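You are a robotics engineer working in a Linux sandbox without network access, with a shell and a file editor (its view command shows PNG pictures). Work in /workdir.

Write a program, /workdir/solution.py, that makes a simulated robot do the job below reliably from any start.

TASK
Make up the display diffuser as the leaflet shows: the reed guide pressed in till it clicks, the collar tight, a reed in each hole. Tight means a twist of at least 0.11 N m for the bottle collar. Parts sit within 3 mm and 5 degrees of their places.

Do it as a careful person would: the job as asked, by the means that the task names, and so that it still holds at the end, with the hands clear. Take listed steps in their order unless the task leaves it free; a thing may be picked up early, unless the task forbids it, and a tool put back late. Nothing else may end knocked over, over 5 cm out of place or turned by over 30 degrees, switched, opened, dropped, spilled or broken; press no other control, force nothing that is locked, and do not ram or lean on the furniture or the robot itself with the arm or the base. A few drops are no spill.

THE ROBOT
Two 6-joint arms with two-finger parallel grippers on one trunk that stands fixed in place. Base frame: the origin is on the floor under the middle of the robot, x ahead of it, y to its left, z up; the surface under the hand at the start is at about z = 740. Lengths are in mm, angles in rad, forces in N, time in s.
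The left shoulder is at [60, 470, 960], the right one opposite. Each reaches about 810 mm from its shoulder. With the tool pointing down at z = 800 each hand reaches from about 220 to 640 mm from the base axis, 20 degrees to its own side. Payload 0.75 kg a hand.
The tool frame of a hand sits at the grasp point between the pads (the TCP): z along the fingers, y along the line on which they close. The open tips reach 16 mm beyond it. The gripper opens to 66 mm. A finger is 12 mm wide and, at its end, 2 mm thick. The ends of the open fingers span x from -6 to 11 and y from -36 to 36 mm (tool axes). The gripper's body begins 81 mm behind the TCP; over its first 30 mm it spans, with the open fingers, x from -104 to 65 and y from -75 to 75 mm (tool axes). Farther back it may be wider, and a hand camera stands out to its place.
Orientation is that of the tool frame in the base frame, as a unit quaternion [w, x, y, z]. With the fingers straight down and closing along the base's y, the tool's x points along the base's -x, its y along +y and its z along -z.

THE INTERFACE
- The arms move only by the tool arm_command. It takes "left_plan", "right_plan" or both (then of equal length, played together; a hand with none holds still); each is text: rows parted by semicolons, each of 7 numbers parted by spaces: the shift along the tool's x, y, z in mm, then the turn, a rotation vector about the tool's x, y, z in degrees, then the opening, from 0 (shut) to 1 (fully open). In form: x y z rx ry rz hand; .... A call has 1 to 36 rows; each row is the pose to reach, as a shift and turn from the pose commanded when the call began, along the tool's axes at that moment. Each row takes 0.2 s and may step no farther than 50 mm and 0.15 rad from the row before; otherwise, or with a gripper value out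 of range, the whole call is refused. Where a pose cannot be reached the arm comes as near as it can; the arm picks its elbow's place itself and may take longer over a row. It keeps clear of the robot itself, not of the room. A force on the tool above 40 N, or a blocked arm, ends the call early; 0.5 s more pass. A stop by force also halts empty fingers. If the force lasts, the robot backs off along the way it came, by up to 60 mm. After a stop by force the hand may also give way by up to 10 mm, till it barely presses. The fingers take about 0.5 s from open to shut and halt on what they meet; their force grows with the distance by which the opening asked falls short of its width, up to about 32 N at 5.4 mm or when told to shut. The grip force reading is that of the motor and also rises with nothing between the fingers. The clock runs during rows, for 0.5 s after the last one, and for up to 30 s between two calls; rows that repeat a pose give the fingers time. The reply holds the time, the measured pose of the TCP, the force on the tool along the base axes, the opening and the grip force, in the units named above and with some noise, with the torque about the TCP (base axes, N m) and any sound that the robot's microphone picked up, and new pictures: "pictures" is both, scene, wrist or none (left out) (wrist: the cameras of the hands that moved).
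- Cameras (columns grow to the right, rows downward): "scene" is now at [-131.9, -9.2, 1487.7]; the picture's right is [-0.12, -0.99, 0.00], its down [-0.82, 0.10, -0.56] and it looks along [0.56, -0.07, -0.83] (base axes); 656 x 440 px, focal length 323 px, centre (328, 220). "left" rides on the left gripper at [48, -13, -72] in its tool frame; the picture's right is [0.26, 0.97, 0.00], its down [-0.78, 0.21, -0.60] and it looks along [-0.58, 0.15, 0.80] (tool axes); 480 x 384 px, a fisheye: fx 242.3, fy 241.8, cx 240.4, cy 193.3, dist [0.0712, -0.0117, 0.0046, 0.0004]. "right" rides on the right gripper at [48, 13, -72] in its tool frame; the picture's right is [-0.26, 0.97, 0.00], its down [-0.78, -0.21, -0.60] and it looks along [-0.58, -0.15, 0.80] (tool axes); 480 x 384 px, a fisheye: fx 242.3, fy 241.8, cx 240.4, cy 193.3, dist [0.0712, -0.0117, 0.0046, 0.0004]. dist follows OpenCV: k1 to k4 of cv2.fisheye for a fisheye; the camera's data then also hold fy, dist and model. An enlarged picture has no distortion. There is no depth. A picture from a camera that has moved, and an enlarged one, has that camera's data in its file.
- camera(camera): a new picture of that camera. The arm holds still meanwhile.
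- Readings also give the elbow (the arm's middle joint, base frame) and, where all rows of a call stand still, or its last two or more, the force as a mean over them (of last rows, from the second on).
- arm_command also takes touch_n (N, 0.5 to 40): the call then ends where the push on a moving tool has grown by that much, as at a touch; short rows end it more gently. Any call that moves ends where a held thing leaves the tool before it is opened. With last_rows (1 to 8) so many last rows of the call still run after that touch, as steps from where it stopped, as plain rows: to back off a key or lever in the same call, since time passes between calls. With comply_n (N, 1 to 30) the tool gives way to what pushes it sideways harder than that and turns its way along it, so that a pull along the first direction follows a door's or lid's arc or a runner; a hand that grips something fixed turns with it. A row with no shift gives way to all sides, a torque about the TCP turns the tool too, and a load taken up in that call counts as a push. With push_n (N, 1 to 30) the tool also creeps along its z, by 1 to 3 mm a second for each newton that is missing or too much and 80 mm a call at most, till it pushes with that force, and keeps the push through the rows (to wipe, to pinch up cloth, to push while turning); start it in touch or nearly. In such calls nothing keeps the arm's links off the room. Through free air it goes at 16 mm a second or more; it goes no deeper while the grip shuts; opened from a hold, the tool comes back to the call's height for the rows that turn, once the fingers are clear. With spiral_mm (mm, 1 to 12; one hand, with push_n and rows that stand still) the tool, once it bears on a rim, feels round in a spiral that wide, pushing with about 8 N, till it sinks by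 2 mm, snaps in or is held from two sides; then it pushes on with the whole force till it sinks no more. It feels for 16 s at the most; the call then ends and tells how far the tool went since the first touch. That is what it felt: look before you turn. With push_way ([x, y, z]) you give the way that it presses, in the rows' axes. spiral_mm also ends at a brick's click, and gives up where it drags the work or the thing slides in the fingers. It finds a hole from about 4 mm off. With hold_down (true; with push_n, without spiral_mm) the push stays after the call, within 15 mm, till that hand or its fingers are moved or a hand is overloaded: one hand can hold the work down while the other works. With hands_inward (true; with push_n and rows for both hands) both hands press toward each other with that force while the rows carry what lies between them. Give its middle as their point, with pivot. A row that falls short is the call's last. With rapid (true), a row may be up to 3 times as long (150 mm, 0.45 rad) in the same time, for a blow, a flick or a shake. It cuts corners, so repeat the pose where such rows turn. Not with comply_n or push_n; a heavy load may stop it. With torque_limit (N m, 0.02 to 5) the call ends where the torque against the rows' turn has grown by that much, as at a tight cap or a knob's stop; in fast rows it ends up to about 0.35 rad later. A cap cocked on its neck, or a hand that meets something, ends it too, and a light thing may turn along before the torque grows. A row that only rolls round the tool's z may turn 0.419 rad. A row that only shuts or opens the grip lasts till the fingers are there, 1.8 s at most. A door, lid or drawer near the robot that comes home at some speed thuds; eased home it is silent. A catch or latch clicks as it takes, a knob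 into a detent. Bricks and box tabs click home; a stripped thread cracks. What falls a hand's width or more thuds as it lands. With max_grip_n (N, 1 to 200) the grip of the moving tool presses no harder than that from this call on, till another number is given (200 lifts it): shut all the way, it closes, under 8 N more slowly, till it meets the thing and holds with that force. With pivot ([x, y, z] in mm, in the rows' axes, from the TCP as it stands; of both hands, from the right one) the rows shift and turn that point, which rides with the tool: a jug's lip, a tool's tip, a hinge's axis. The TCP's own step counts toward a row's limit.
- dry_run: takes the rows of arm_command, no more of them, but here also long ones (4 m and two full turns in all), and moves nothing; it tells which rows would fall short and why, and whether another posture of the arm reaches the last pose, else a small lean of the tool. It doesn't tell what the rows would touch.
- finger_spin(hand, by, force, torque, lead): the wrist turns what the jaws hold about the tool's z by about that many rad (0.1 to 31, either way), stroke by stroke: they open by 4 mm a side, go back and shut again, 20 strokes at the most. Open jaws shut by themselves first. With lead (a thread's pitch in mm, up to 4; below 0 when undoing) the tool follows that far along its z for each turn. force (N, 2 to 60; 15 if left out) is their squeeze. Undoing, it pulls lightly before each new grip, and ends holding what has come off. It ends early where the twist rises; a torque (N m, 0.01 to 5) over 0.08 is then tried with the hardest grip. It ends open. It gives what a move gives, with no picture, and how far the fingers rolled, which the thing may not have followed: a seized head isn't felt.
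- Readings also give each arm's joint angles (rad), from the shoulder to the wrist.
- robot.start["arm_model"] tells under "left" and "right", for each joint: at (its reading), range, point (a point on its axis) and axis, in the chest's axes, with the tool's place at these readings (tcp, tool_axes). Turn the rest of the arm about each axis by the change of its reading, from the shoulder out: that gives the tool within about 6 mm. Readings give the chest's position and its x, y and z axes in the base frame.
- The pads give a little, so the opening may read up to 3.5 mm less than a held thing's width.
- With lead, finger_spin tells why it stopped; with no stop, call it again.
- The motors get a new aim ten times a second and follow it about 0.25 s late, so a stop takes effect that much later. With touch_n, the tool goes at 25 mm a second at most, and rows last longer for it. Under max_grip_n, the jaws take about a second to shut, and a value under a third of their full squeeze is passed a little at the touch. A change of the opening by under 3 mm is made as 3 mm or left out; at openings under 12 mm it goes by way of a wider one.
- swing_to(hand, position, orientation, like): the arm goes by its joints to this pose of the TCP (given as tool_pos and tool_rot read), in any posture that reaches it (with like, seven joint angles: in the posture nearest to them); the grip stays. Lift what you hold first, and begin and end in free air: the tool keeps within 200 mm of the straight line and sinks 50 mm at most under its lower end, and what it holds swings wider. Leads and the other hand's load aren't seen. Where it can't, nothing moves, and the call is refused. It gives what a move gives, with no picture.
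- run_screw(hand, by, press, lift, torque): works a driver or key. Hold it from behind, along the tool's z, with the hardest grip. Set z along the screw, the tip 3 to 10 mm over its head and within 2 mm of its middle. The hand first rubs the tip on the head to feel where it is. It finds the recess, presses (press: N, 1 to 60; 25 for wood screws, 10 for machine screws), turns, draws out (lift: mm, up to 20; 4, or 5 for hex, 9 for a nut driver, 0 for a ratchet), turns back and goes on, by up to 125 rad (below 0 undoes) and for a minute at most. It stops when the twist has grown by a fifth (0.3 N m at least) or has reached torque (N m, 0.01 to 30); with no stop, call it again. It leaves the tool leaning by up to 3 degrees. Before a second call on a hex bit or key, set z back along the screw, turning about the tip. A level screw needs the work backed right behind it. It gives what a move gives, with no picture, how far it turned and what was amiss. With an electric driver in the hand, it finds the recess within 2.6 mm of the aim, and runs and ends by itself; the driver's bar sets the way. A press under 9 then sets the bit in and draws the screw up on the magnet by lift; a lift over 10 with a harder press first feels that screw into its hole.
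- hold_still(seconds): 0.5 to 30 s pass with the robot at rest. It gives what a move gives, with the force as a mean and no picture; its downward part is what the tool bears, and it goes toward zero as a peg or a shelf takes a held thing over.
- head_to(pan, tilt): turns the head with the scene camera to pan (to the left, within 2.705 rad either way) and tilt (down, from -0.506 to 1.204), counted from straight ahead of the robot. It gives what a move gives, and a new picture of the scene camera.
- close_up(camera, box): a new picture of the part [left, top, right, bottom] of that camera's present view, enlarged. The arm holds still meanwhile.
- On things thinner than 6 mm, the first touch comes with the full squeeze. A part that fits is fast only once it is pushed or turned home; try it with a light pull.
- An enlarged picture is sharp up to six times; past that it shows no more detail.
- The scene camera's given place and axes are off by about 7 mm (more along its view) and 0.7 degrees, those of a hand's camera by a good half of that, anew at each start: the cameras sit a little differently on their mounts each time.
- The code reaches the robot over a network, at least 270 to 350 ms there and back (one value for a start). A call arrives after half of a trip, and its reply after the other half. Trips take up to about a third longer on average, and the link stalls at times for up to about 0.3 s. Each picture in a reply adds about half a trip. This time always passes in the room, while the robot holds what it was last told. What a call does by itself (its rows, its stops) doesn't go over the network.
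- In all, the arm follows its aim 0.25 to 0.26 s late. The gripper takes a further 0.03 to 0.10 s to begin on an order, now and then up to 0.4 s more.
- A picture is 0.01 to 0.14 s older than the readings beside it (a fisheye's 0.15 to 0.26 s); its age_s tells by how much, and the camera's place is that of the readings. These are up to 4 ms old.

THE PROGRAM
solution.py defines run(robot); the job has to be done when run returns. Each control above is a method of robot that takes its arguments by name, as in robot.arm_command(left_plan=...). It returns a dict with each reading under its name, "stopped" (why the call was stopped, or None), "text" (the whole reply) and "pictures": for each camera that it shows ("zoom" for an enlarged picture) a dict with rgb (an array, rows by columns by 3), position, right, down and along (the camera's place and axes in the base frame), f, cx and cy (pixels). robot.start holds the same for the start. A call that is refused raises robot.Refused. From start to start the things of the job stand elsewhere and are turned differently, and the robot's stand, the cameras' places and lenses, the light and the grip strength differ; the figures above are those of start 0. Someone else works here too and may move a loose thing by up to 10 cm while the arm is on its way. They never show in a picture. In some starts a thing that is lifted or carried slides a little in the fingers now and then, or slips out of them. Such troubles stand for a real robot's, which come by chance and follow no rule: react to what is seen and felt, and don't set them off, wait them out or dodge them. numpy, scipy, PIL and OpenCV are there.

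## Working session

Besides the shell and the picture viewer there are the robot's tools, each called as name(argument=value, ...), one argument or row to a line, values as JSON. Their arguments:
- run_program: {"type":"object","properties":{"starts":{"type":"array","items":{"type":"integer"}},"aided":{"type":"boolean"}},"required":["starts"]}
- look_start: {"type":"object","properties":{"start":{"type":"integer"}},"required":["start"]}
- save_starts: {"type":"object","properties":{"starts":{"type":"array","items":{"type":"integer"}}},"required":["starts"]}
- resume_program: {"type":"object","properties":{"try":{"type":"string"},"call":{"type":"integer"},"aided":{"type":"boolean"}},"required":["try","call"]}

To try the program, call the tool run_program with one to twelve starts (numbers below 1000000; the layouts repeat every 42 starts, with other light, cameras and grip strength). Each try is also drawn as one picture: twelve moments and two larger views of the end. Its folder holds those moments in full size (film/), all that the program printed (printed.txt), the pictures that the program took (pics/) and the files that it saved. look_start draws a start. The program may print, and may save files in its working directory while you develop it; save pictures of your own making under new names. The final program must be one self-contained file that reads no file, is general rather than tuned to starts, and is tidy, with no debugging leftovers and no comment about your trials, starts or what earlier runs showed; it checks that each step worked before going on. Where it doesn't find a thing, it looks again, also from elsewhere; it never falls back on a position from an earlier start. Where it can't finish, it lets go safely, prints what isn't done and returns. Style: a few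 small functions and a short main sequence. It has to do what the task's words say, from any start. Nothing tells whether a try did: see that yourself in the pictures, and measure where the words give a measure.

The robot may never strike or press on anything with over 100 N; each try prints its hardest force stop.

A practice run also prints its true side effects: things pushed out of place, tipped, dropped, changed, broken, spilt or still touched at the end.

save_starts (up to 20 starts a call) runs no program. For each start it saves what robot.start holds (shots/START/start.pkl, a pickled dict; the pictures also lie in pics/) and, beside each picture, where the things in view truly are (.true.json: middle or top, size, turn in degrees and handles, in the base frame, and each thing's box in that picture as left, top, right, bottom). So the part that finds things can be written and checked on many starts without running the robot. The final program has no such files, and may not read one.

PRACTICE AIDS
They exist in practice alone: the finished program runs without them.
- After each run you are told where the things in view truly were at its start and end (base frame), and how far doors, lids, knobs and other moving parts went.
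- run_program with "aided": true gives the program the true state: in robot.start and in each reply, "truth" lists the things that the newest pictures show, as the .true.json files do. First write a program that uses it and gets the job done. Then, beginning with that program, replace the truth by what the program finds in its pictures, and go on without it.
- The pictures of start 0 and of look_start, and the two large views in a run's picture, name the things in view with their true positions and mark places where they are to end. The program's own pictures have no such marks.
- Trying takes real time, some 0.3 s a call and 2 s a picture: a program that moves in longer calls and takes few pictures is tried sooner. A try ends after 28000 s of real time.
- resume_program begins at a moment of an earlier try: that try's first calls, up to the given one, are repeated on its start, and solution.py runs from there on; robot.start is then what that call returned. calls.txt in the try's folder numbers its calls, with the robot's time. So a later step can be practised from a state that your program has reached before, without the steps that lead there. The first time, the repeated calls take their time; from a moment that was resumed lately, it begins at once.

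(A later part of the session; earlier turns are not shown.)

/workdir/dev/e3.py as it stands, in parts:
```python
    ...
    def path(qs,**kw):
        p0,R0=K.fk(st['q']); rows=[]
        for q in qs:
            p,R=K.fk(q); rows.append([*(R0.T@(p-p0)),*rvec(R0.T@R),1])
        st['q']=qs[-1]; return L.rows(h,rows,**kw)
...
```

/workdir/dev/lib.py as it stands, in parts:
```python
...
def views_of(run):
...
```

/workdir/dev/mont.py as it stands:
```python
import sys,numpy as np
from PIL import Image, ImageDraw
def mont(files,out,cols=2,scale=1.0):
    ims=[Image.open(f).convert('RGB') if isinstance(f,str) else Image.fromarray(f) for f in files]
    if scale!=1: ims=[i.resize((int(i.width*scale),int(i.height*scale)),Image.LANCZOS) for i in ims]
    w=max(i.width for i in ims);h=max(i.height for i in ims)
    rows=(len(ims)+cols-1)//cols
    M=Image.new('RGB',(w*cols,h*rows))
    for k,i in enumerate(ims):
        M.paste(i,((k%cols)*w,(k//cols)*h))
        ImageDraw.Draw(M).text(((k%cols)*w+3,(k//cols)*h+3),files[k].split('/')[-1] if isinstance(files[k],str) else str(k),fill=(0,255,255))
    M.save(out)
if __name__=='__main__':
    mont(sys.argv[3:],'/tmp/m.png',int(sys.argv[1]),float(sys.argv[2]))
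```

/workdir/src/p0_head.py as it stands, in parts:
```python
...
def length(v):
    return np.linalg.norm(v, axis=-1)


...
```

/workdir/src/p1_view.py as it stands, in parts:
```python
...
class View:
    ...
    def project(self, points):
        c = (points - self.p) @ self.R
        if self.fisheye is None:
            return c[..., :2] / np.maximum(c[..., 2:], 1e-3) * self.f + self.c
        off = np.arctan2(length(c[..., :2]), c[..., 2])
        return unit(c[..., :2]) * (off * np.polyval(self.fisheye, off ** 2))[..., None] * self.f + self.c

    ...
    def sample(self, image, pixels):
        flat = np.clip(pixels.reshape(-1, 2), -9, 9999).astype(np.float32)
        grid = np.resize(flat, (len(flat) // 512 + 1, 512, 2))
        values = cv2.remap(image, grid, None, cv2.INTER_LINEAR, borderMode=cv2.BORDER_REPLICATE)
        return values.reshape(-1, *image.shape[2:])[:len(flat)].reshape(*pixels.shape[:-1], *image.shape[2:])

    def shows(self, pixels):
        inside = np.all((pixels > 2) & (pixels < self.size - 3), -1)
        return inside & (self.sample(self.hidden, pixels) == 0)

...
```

View /tmp/m.png

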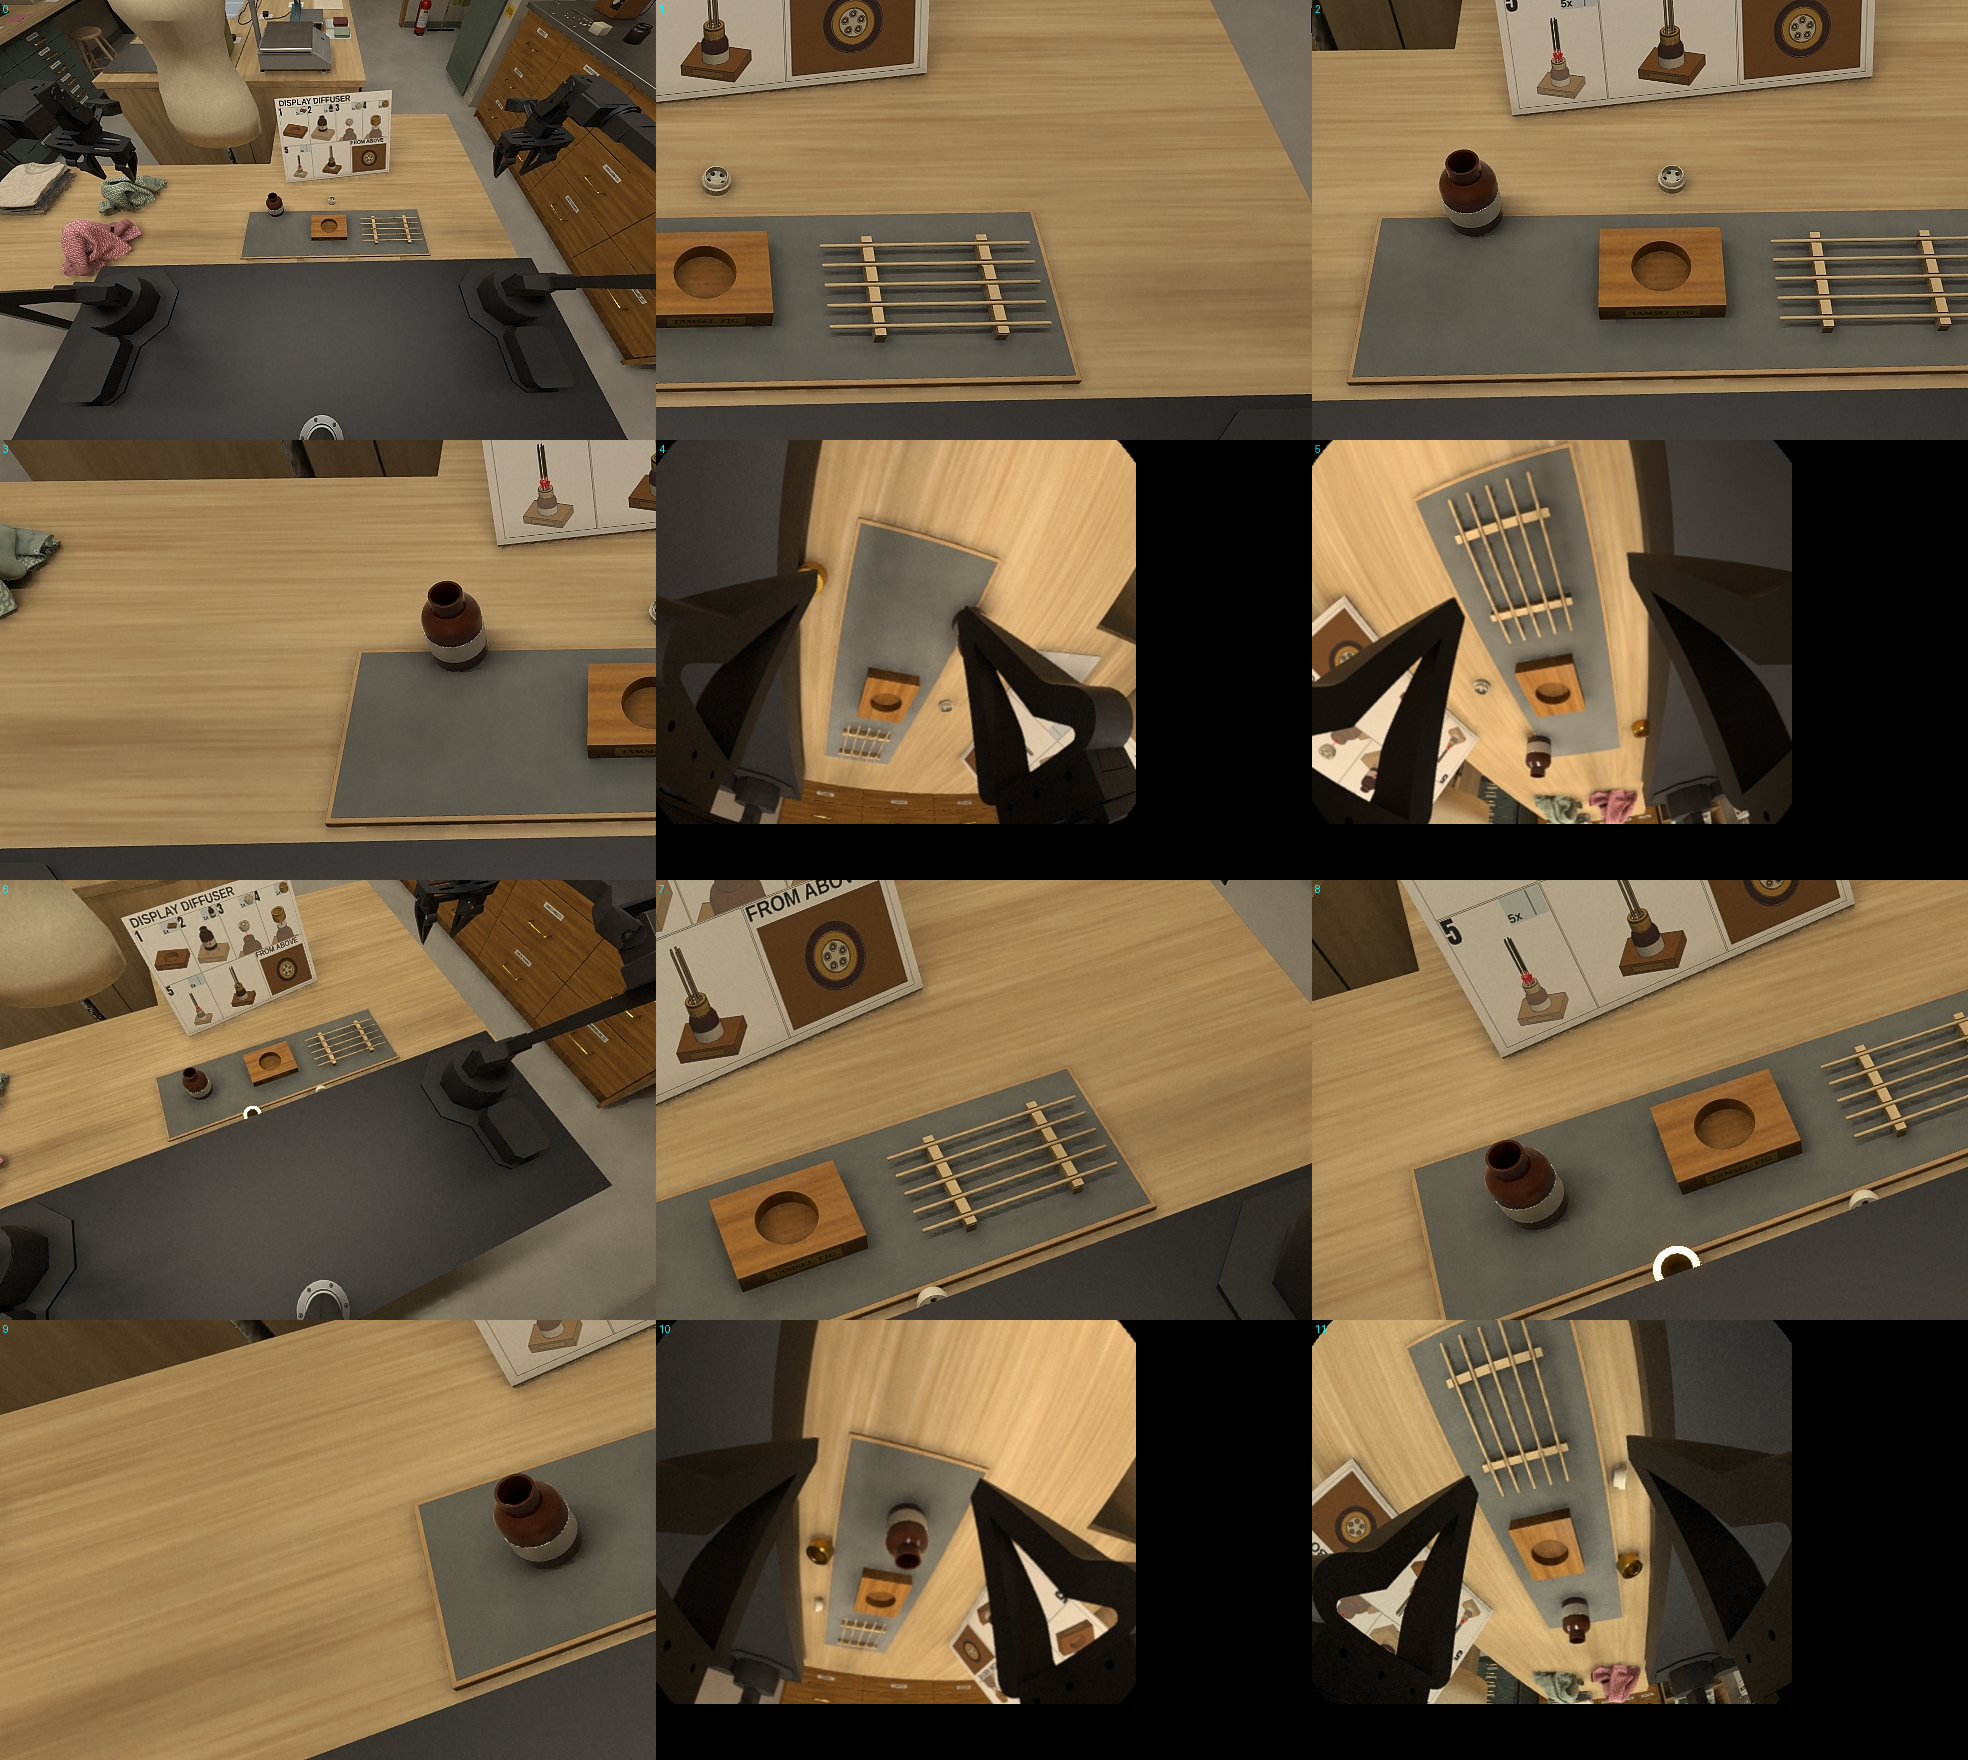

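```bash
cd /workdir; python3 - <<'E'
import sys; sys.path.insert(0,'dev')
from lib import *
ims=[]
for s in (8,10,7,5,14,9):
    V,T,b,sh=views_of(f'025_start{s}')
    for v in V:
        if v.kind in('bottle','reed guide','collar') or v.kind=='collar whole':
            h,w=v.rgb.shape[:2]; im=v.rgb[:,(w-h)//2:(w+h)//2]; ims.append(cv2.resize(im,(280,280),interpolation=cv2.INTER_AREA))
mont(ims,'/tmp/m.png',7,1)
E
```

```text
(no output)
```

View /tmp/m.png

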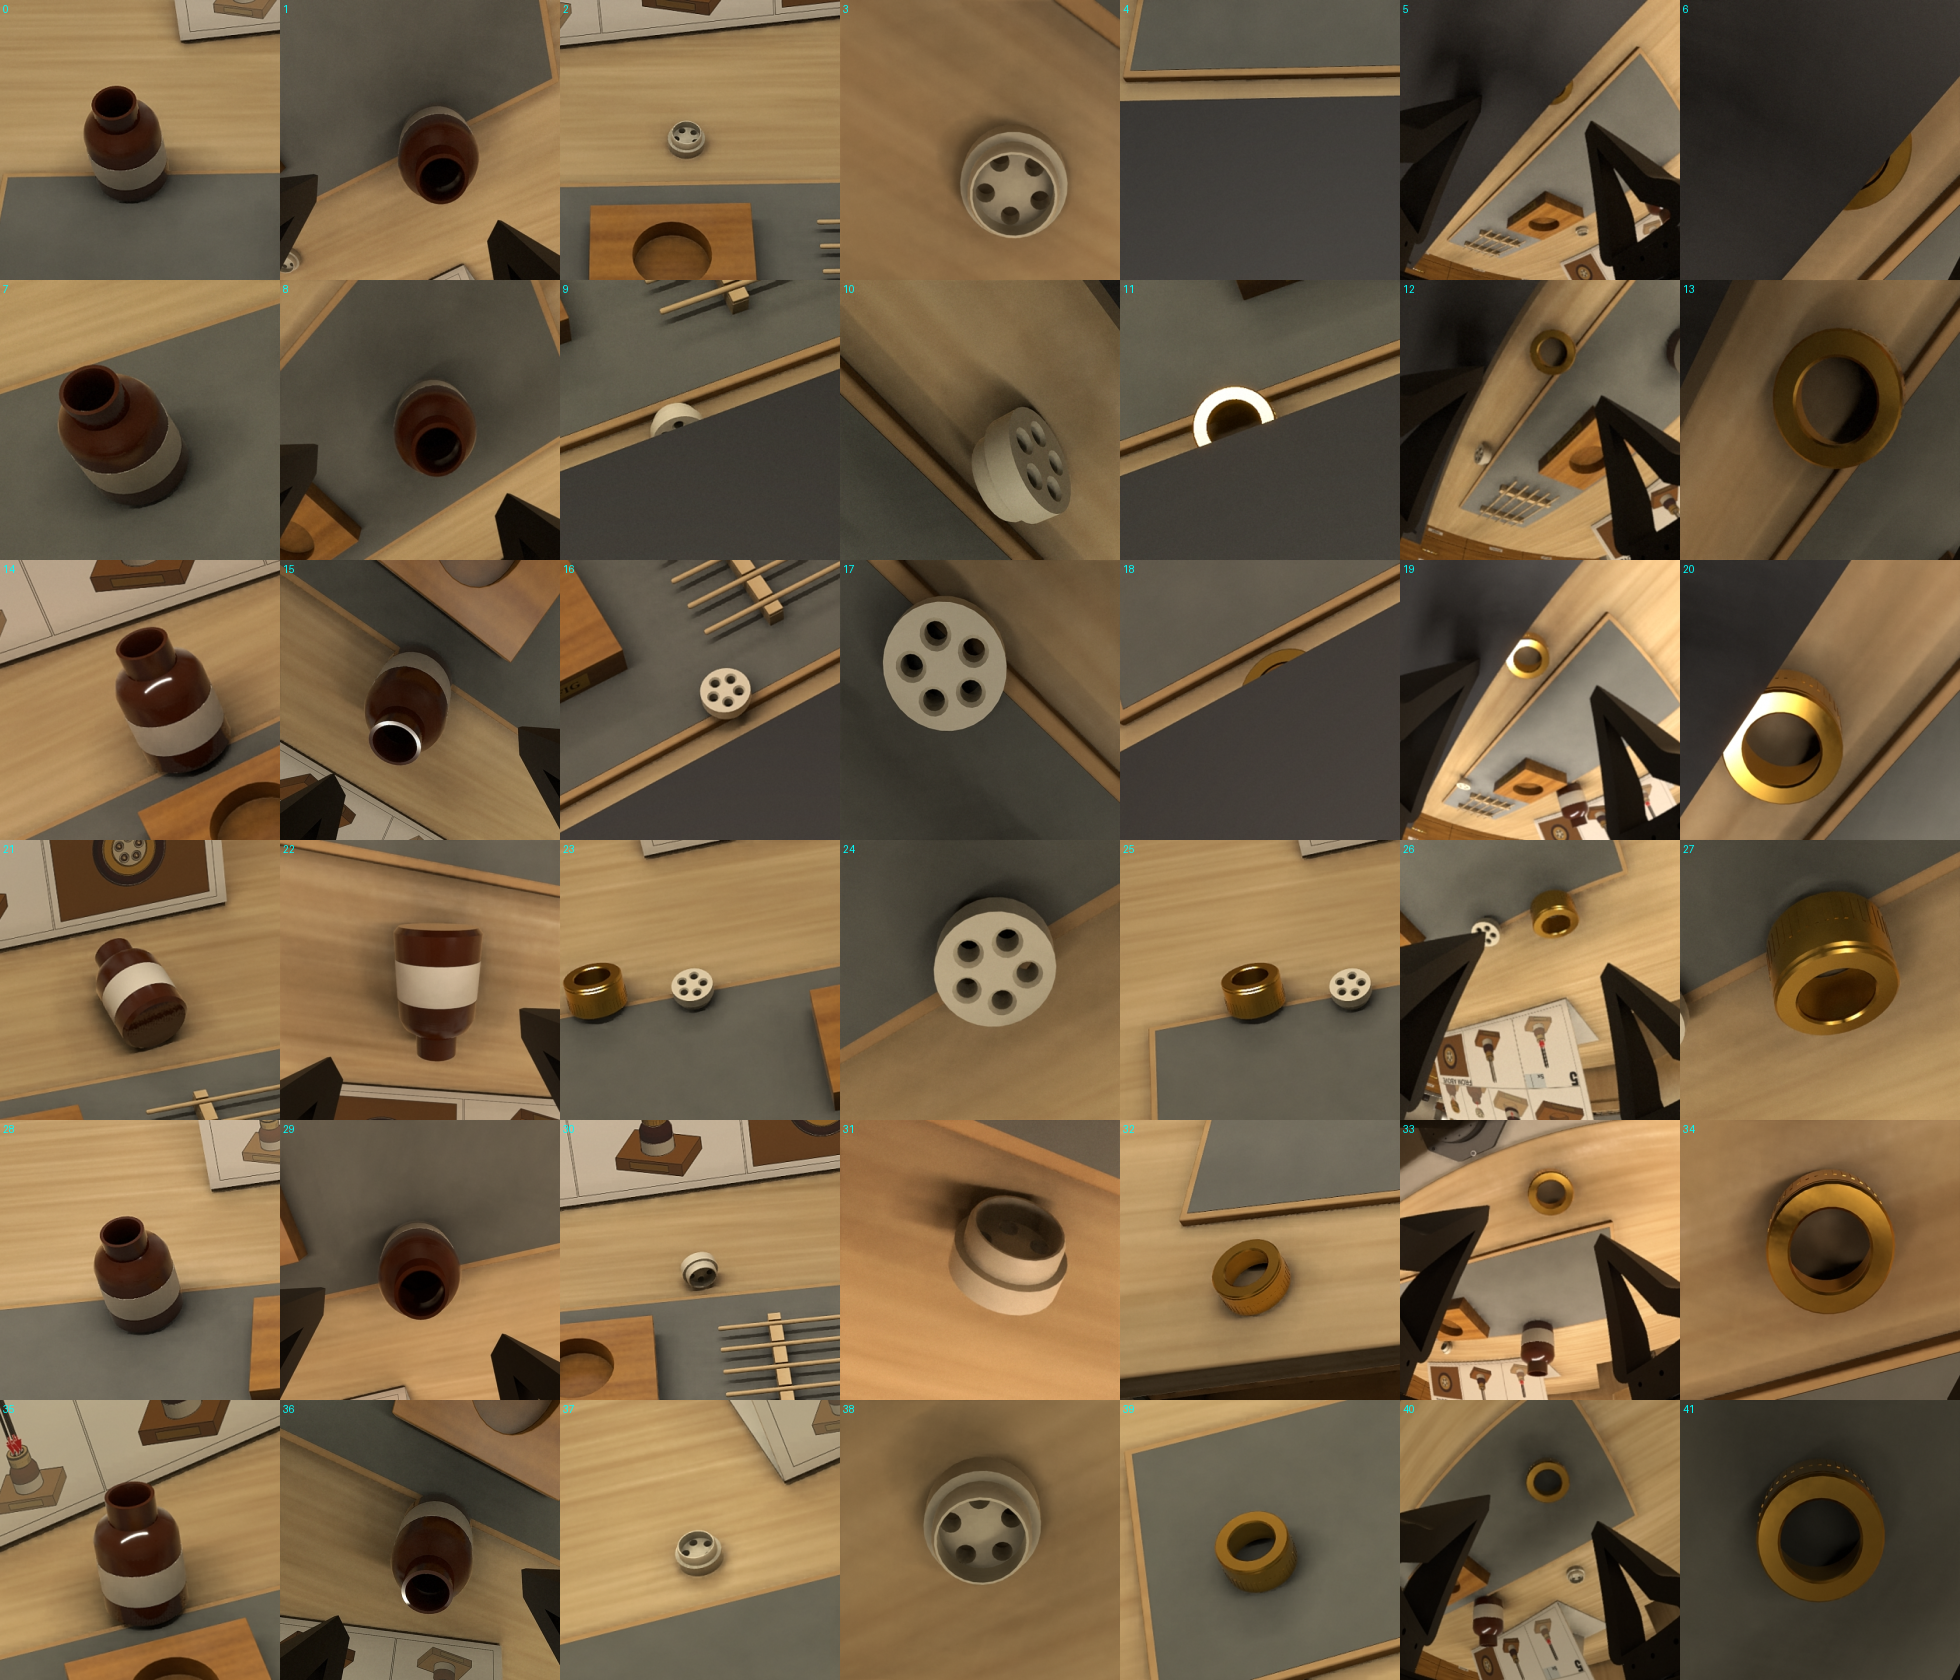

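```bash
cd /workdir; cat > dev/t20.py <<'E'
from lib import *
ims=[]
for s in (8,10,7,14,5):
    V,T,b,sh=views_of(f'025_start{s}')
    # for every view: the line (x,z) family through the outer boundary of the dark platform
    for v in V:
        if v.kind not in('whole','strip','collar whole'): continue
        if v.cam=='scene': ys=np.arange(-300,300,10.)
        else: ys=v.p[1]-np.sign(v.p[1])*np.arange(0,120,4.)
        xs=np.arange(60,330,0.5); P=np.stack(np.broadcast_arrays(xs[None,:],ys[:,None],800.),-1)+sh
        u=v.project(P); im=v.sample(v.tone,u); ok=v.shows(u)
        prof=np.nanmedian(np.where(ok[...,None],im,np.nan),0); g=length(prof[4:]-prof[:-4]); pk=[i for i in range(1,len(g)-1) if g[i]>g[i-1] and g[i]>=g[i+1] and g[i]>0.25]
        print(s,v.cam,v.kind,'eye',(v.p-sh)[[0,2]],[(xs[i+2],round(float(g[i]),1)) for i in pk][:7])
E
cd dev; python3 t20.py 2>/dev/null; python3 - <<'E'
import sys; sys.path.insert(0,'/workdir/dev')
from lib import *
ims=[]
for s,k in ((8,1),(7,1),(14,0),(14,1)):
    V,T,b,sh=views_of(f'025_start{s}'); v=[v for v in V if v.kind=='strip'][k]
    ims.append(np.uint8(255*(v.rgb/255.)**0.5))
mont(ims,'/tmp/m.png',2,1.8)
E
```

```text
8 scene whole eye [-125.99 1486.52] [(np.float64(187.0), 0.3), (np.float64(193.5), 2.4), (np.float64(205.5), 2.1), (np.float64(210.0), 1.9), (np.float64(216.0), 1.0), (np.float64(268.5), 0.3), (np.float64(280.0), 0.3)]
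8 left strip eye [ 263.59 1038.09] [(np.float64(161.0), 2.2), (np.float64(187.5), 0.5), (np.float64(193.0), 5.1), (np.float64(203.5), 0.4), (np.float64(208.5), 0.3), (np.float64(218.5), 0.3), (np.float64(230.0), 0.5)]
8 right strip eye [ 261.37 1026.3 ] [(np.float64(161.0), 2.3), (np.float64(186.0), 0.7), (np.float64(193.0), 5.0), (np.float64(208.0), 0.3), (np.float64(212.5), 0.5), (np.float64(215.0), 0.6), (np.float64(221.5), 0.4)]
8 left collar whole eye [146.09 928.11] [(np.float64(82.5), 0.3), (np.float64(87.5), 0.3), (np.float64(90.5), 0.3), (np.float64(115.0), 0.4), (np.float64(116.0), 0.5), (np.float64(117.0), 0.6), (np.float64(118.5), 0.7)]
10 scene whole eye [-143.76 1472.12] [(np.float64(195.0), 2.5), (np.float64(204.0), 2.3), (np.float64(208.5), 2.7), (np.float64(213.5), 1.3), (np.float64(260.5), 0.3), (np.float64(266.5), 0.4), (np.float64(277.5), 0.5)]
10 left strip eye [ 268.34 1032.26] [(np.float64(159.0), 1.9), (np.float64(188.0), 0.4), (np.float64(193.5), 5.2), (np.float64(203.0), 0.4), (np.float64(208.5), 0.3), (np.float64(218.5), 0.3), (np.float64(233.5), 0.3)]
10 right strip eye [ 268.33 1034.1 ] [(np.float64(160.0), 2.2), (np.float64(186.5), 1.5), (np.float64(194.0), 4.5), (np.float64(201.0), 0.3), (np.float64(215.0), 0.8), (np.float64(222.0), 0.4), (np.float64(225.5), 0.3)]
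10 left collar whole eye [183.3 929.3] [(np.float64(106.5), 0.3), (np.float64(113.0), 0.4), (np.float64(119.0), 0.4), (np.float64(123.5), 0.5), (np.float64(128.0), 0.3), (np.float64(142.0), 0.3), (np.float64(146.0), 0.4)]
7 scene whole eye [-143.37 1497.21] [(np.float64(193.5), 2.2), (np.float64(204.5), 1.5), (np.float64(209.5), 1.9), (np.float64(215.0), 1.1), (np.float64(278.5), 0.3), (np.float64(283.0), 0.4), (np.float64(288.0), 0.5)]
7 left strip eye [ 272.52 1030.04] [(np.float64(158.0), 2.0), (np.float64(188.0), 0.4), (np.float64(194.5), 4.9), (np.float64(203.5), 0.4), (np.float64(205.0), 0.4), (np.float64(210.0), 0.3), (np.float64(237.5), 0.3)]
7 right strip eye [ 271.33 1029.78] [(np.float64(159.5), 2.2), (np.float64(187.0), 1.4), (np.float64(190.5), 0.5), (np.float64(195.0), 4.3), (np.float64(200.0), 0.3), (np.float64(210.0), 0.3), (np.float64(213.5), 0.3)]
7 left collar whole eye [167.6  921.07] [(np.float64(101.5), 0.3), (np.float64(107.0), 0.4), (np.float64(111.5), 0.3), (np.float64(133.0), 0.3), (np.float64(136.0), 0.4), (np.float64(140.0), 0.3), (np.float64(143.5), 0.3)]
14 scene whole eye [-122.96 1498.27] [(np.float64(194.0), 3.4), (np.float64(199.0), 0.9), (np.float64(231.5), 0.9), (np.float64(232.5), 0.9), (np.float64(242.0), 0.5), (np.float64(248.5), 4.7), (np.float64(274.5), 0.3)]
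14 left strip eye [ 272.9 1033.9] [(np.float64(160.0), 2.9), (np.float64(225.0), 1.4), (np.float64(231.5), 2.0), (np.float64(234.5), 0.5), (np.float64(236.0), 0.3), (np.float64(238.5), 0.3), (np.float64(256.0), 2.4)]
14 right strip eye [ 273.6  1036.13] [(np.float64(159.0), 2.2), (np.float64(187.0), 1.3), (np.float64(193.5), 0.3), (np.float64(200.0), 0.3), (np.float64(202.0), 0.3), (np.float64(204.5), 0.3), (np.float64(219.0), 0.4)]
14 left collar whole eye [287.97 924.6 ] [(np.float64(217.5), 3.6), (np.float64(222.5), 2.2), (np.float64(225.0), 3.3), (np.float64(226.0), 0.3), (np.float64(227.5), 2.0), (np.float64(260.0), 2.5), (np.float64(264.0), 0.3)]
5 scene whole eye [-111.85 1491.29] [(np.float64(192.5), 2.9), (np.float64(199.0), 0.3), (np.float64(253.0), 1.8), (np.float64(258.5), 1.7), (np.float64(263.5), 1.0)]
5 left strip eye [ 269.96 1026.98] [(np.float64(158.0), 1.9), (np.float64(186.0), 1.9), (np.float64(198.0), 8.5), (np.float64(208.0), 0.3), (np.float64(209.5), 0.3), (np.float64(214.5), 0.3), (np.float64(221.5), 0.3)]
5 right strip eye [ 271.41 1034.41] [(np.float64(160.0), 1.7), (np.float64(187.0), 1.6), (np.float64(199.0), 8.3), (np.float64(205.0), 0.4), (np.float64(212.5), 0.3), (np.float64(220.5), 0.7), (np.float64(225.0), 0.3)]
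5 left collar whole eye [411.2  911.84] []
```

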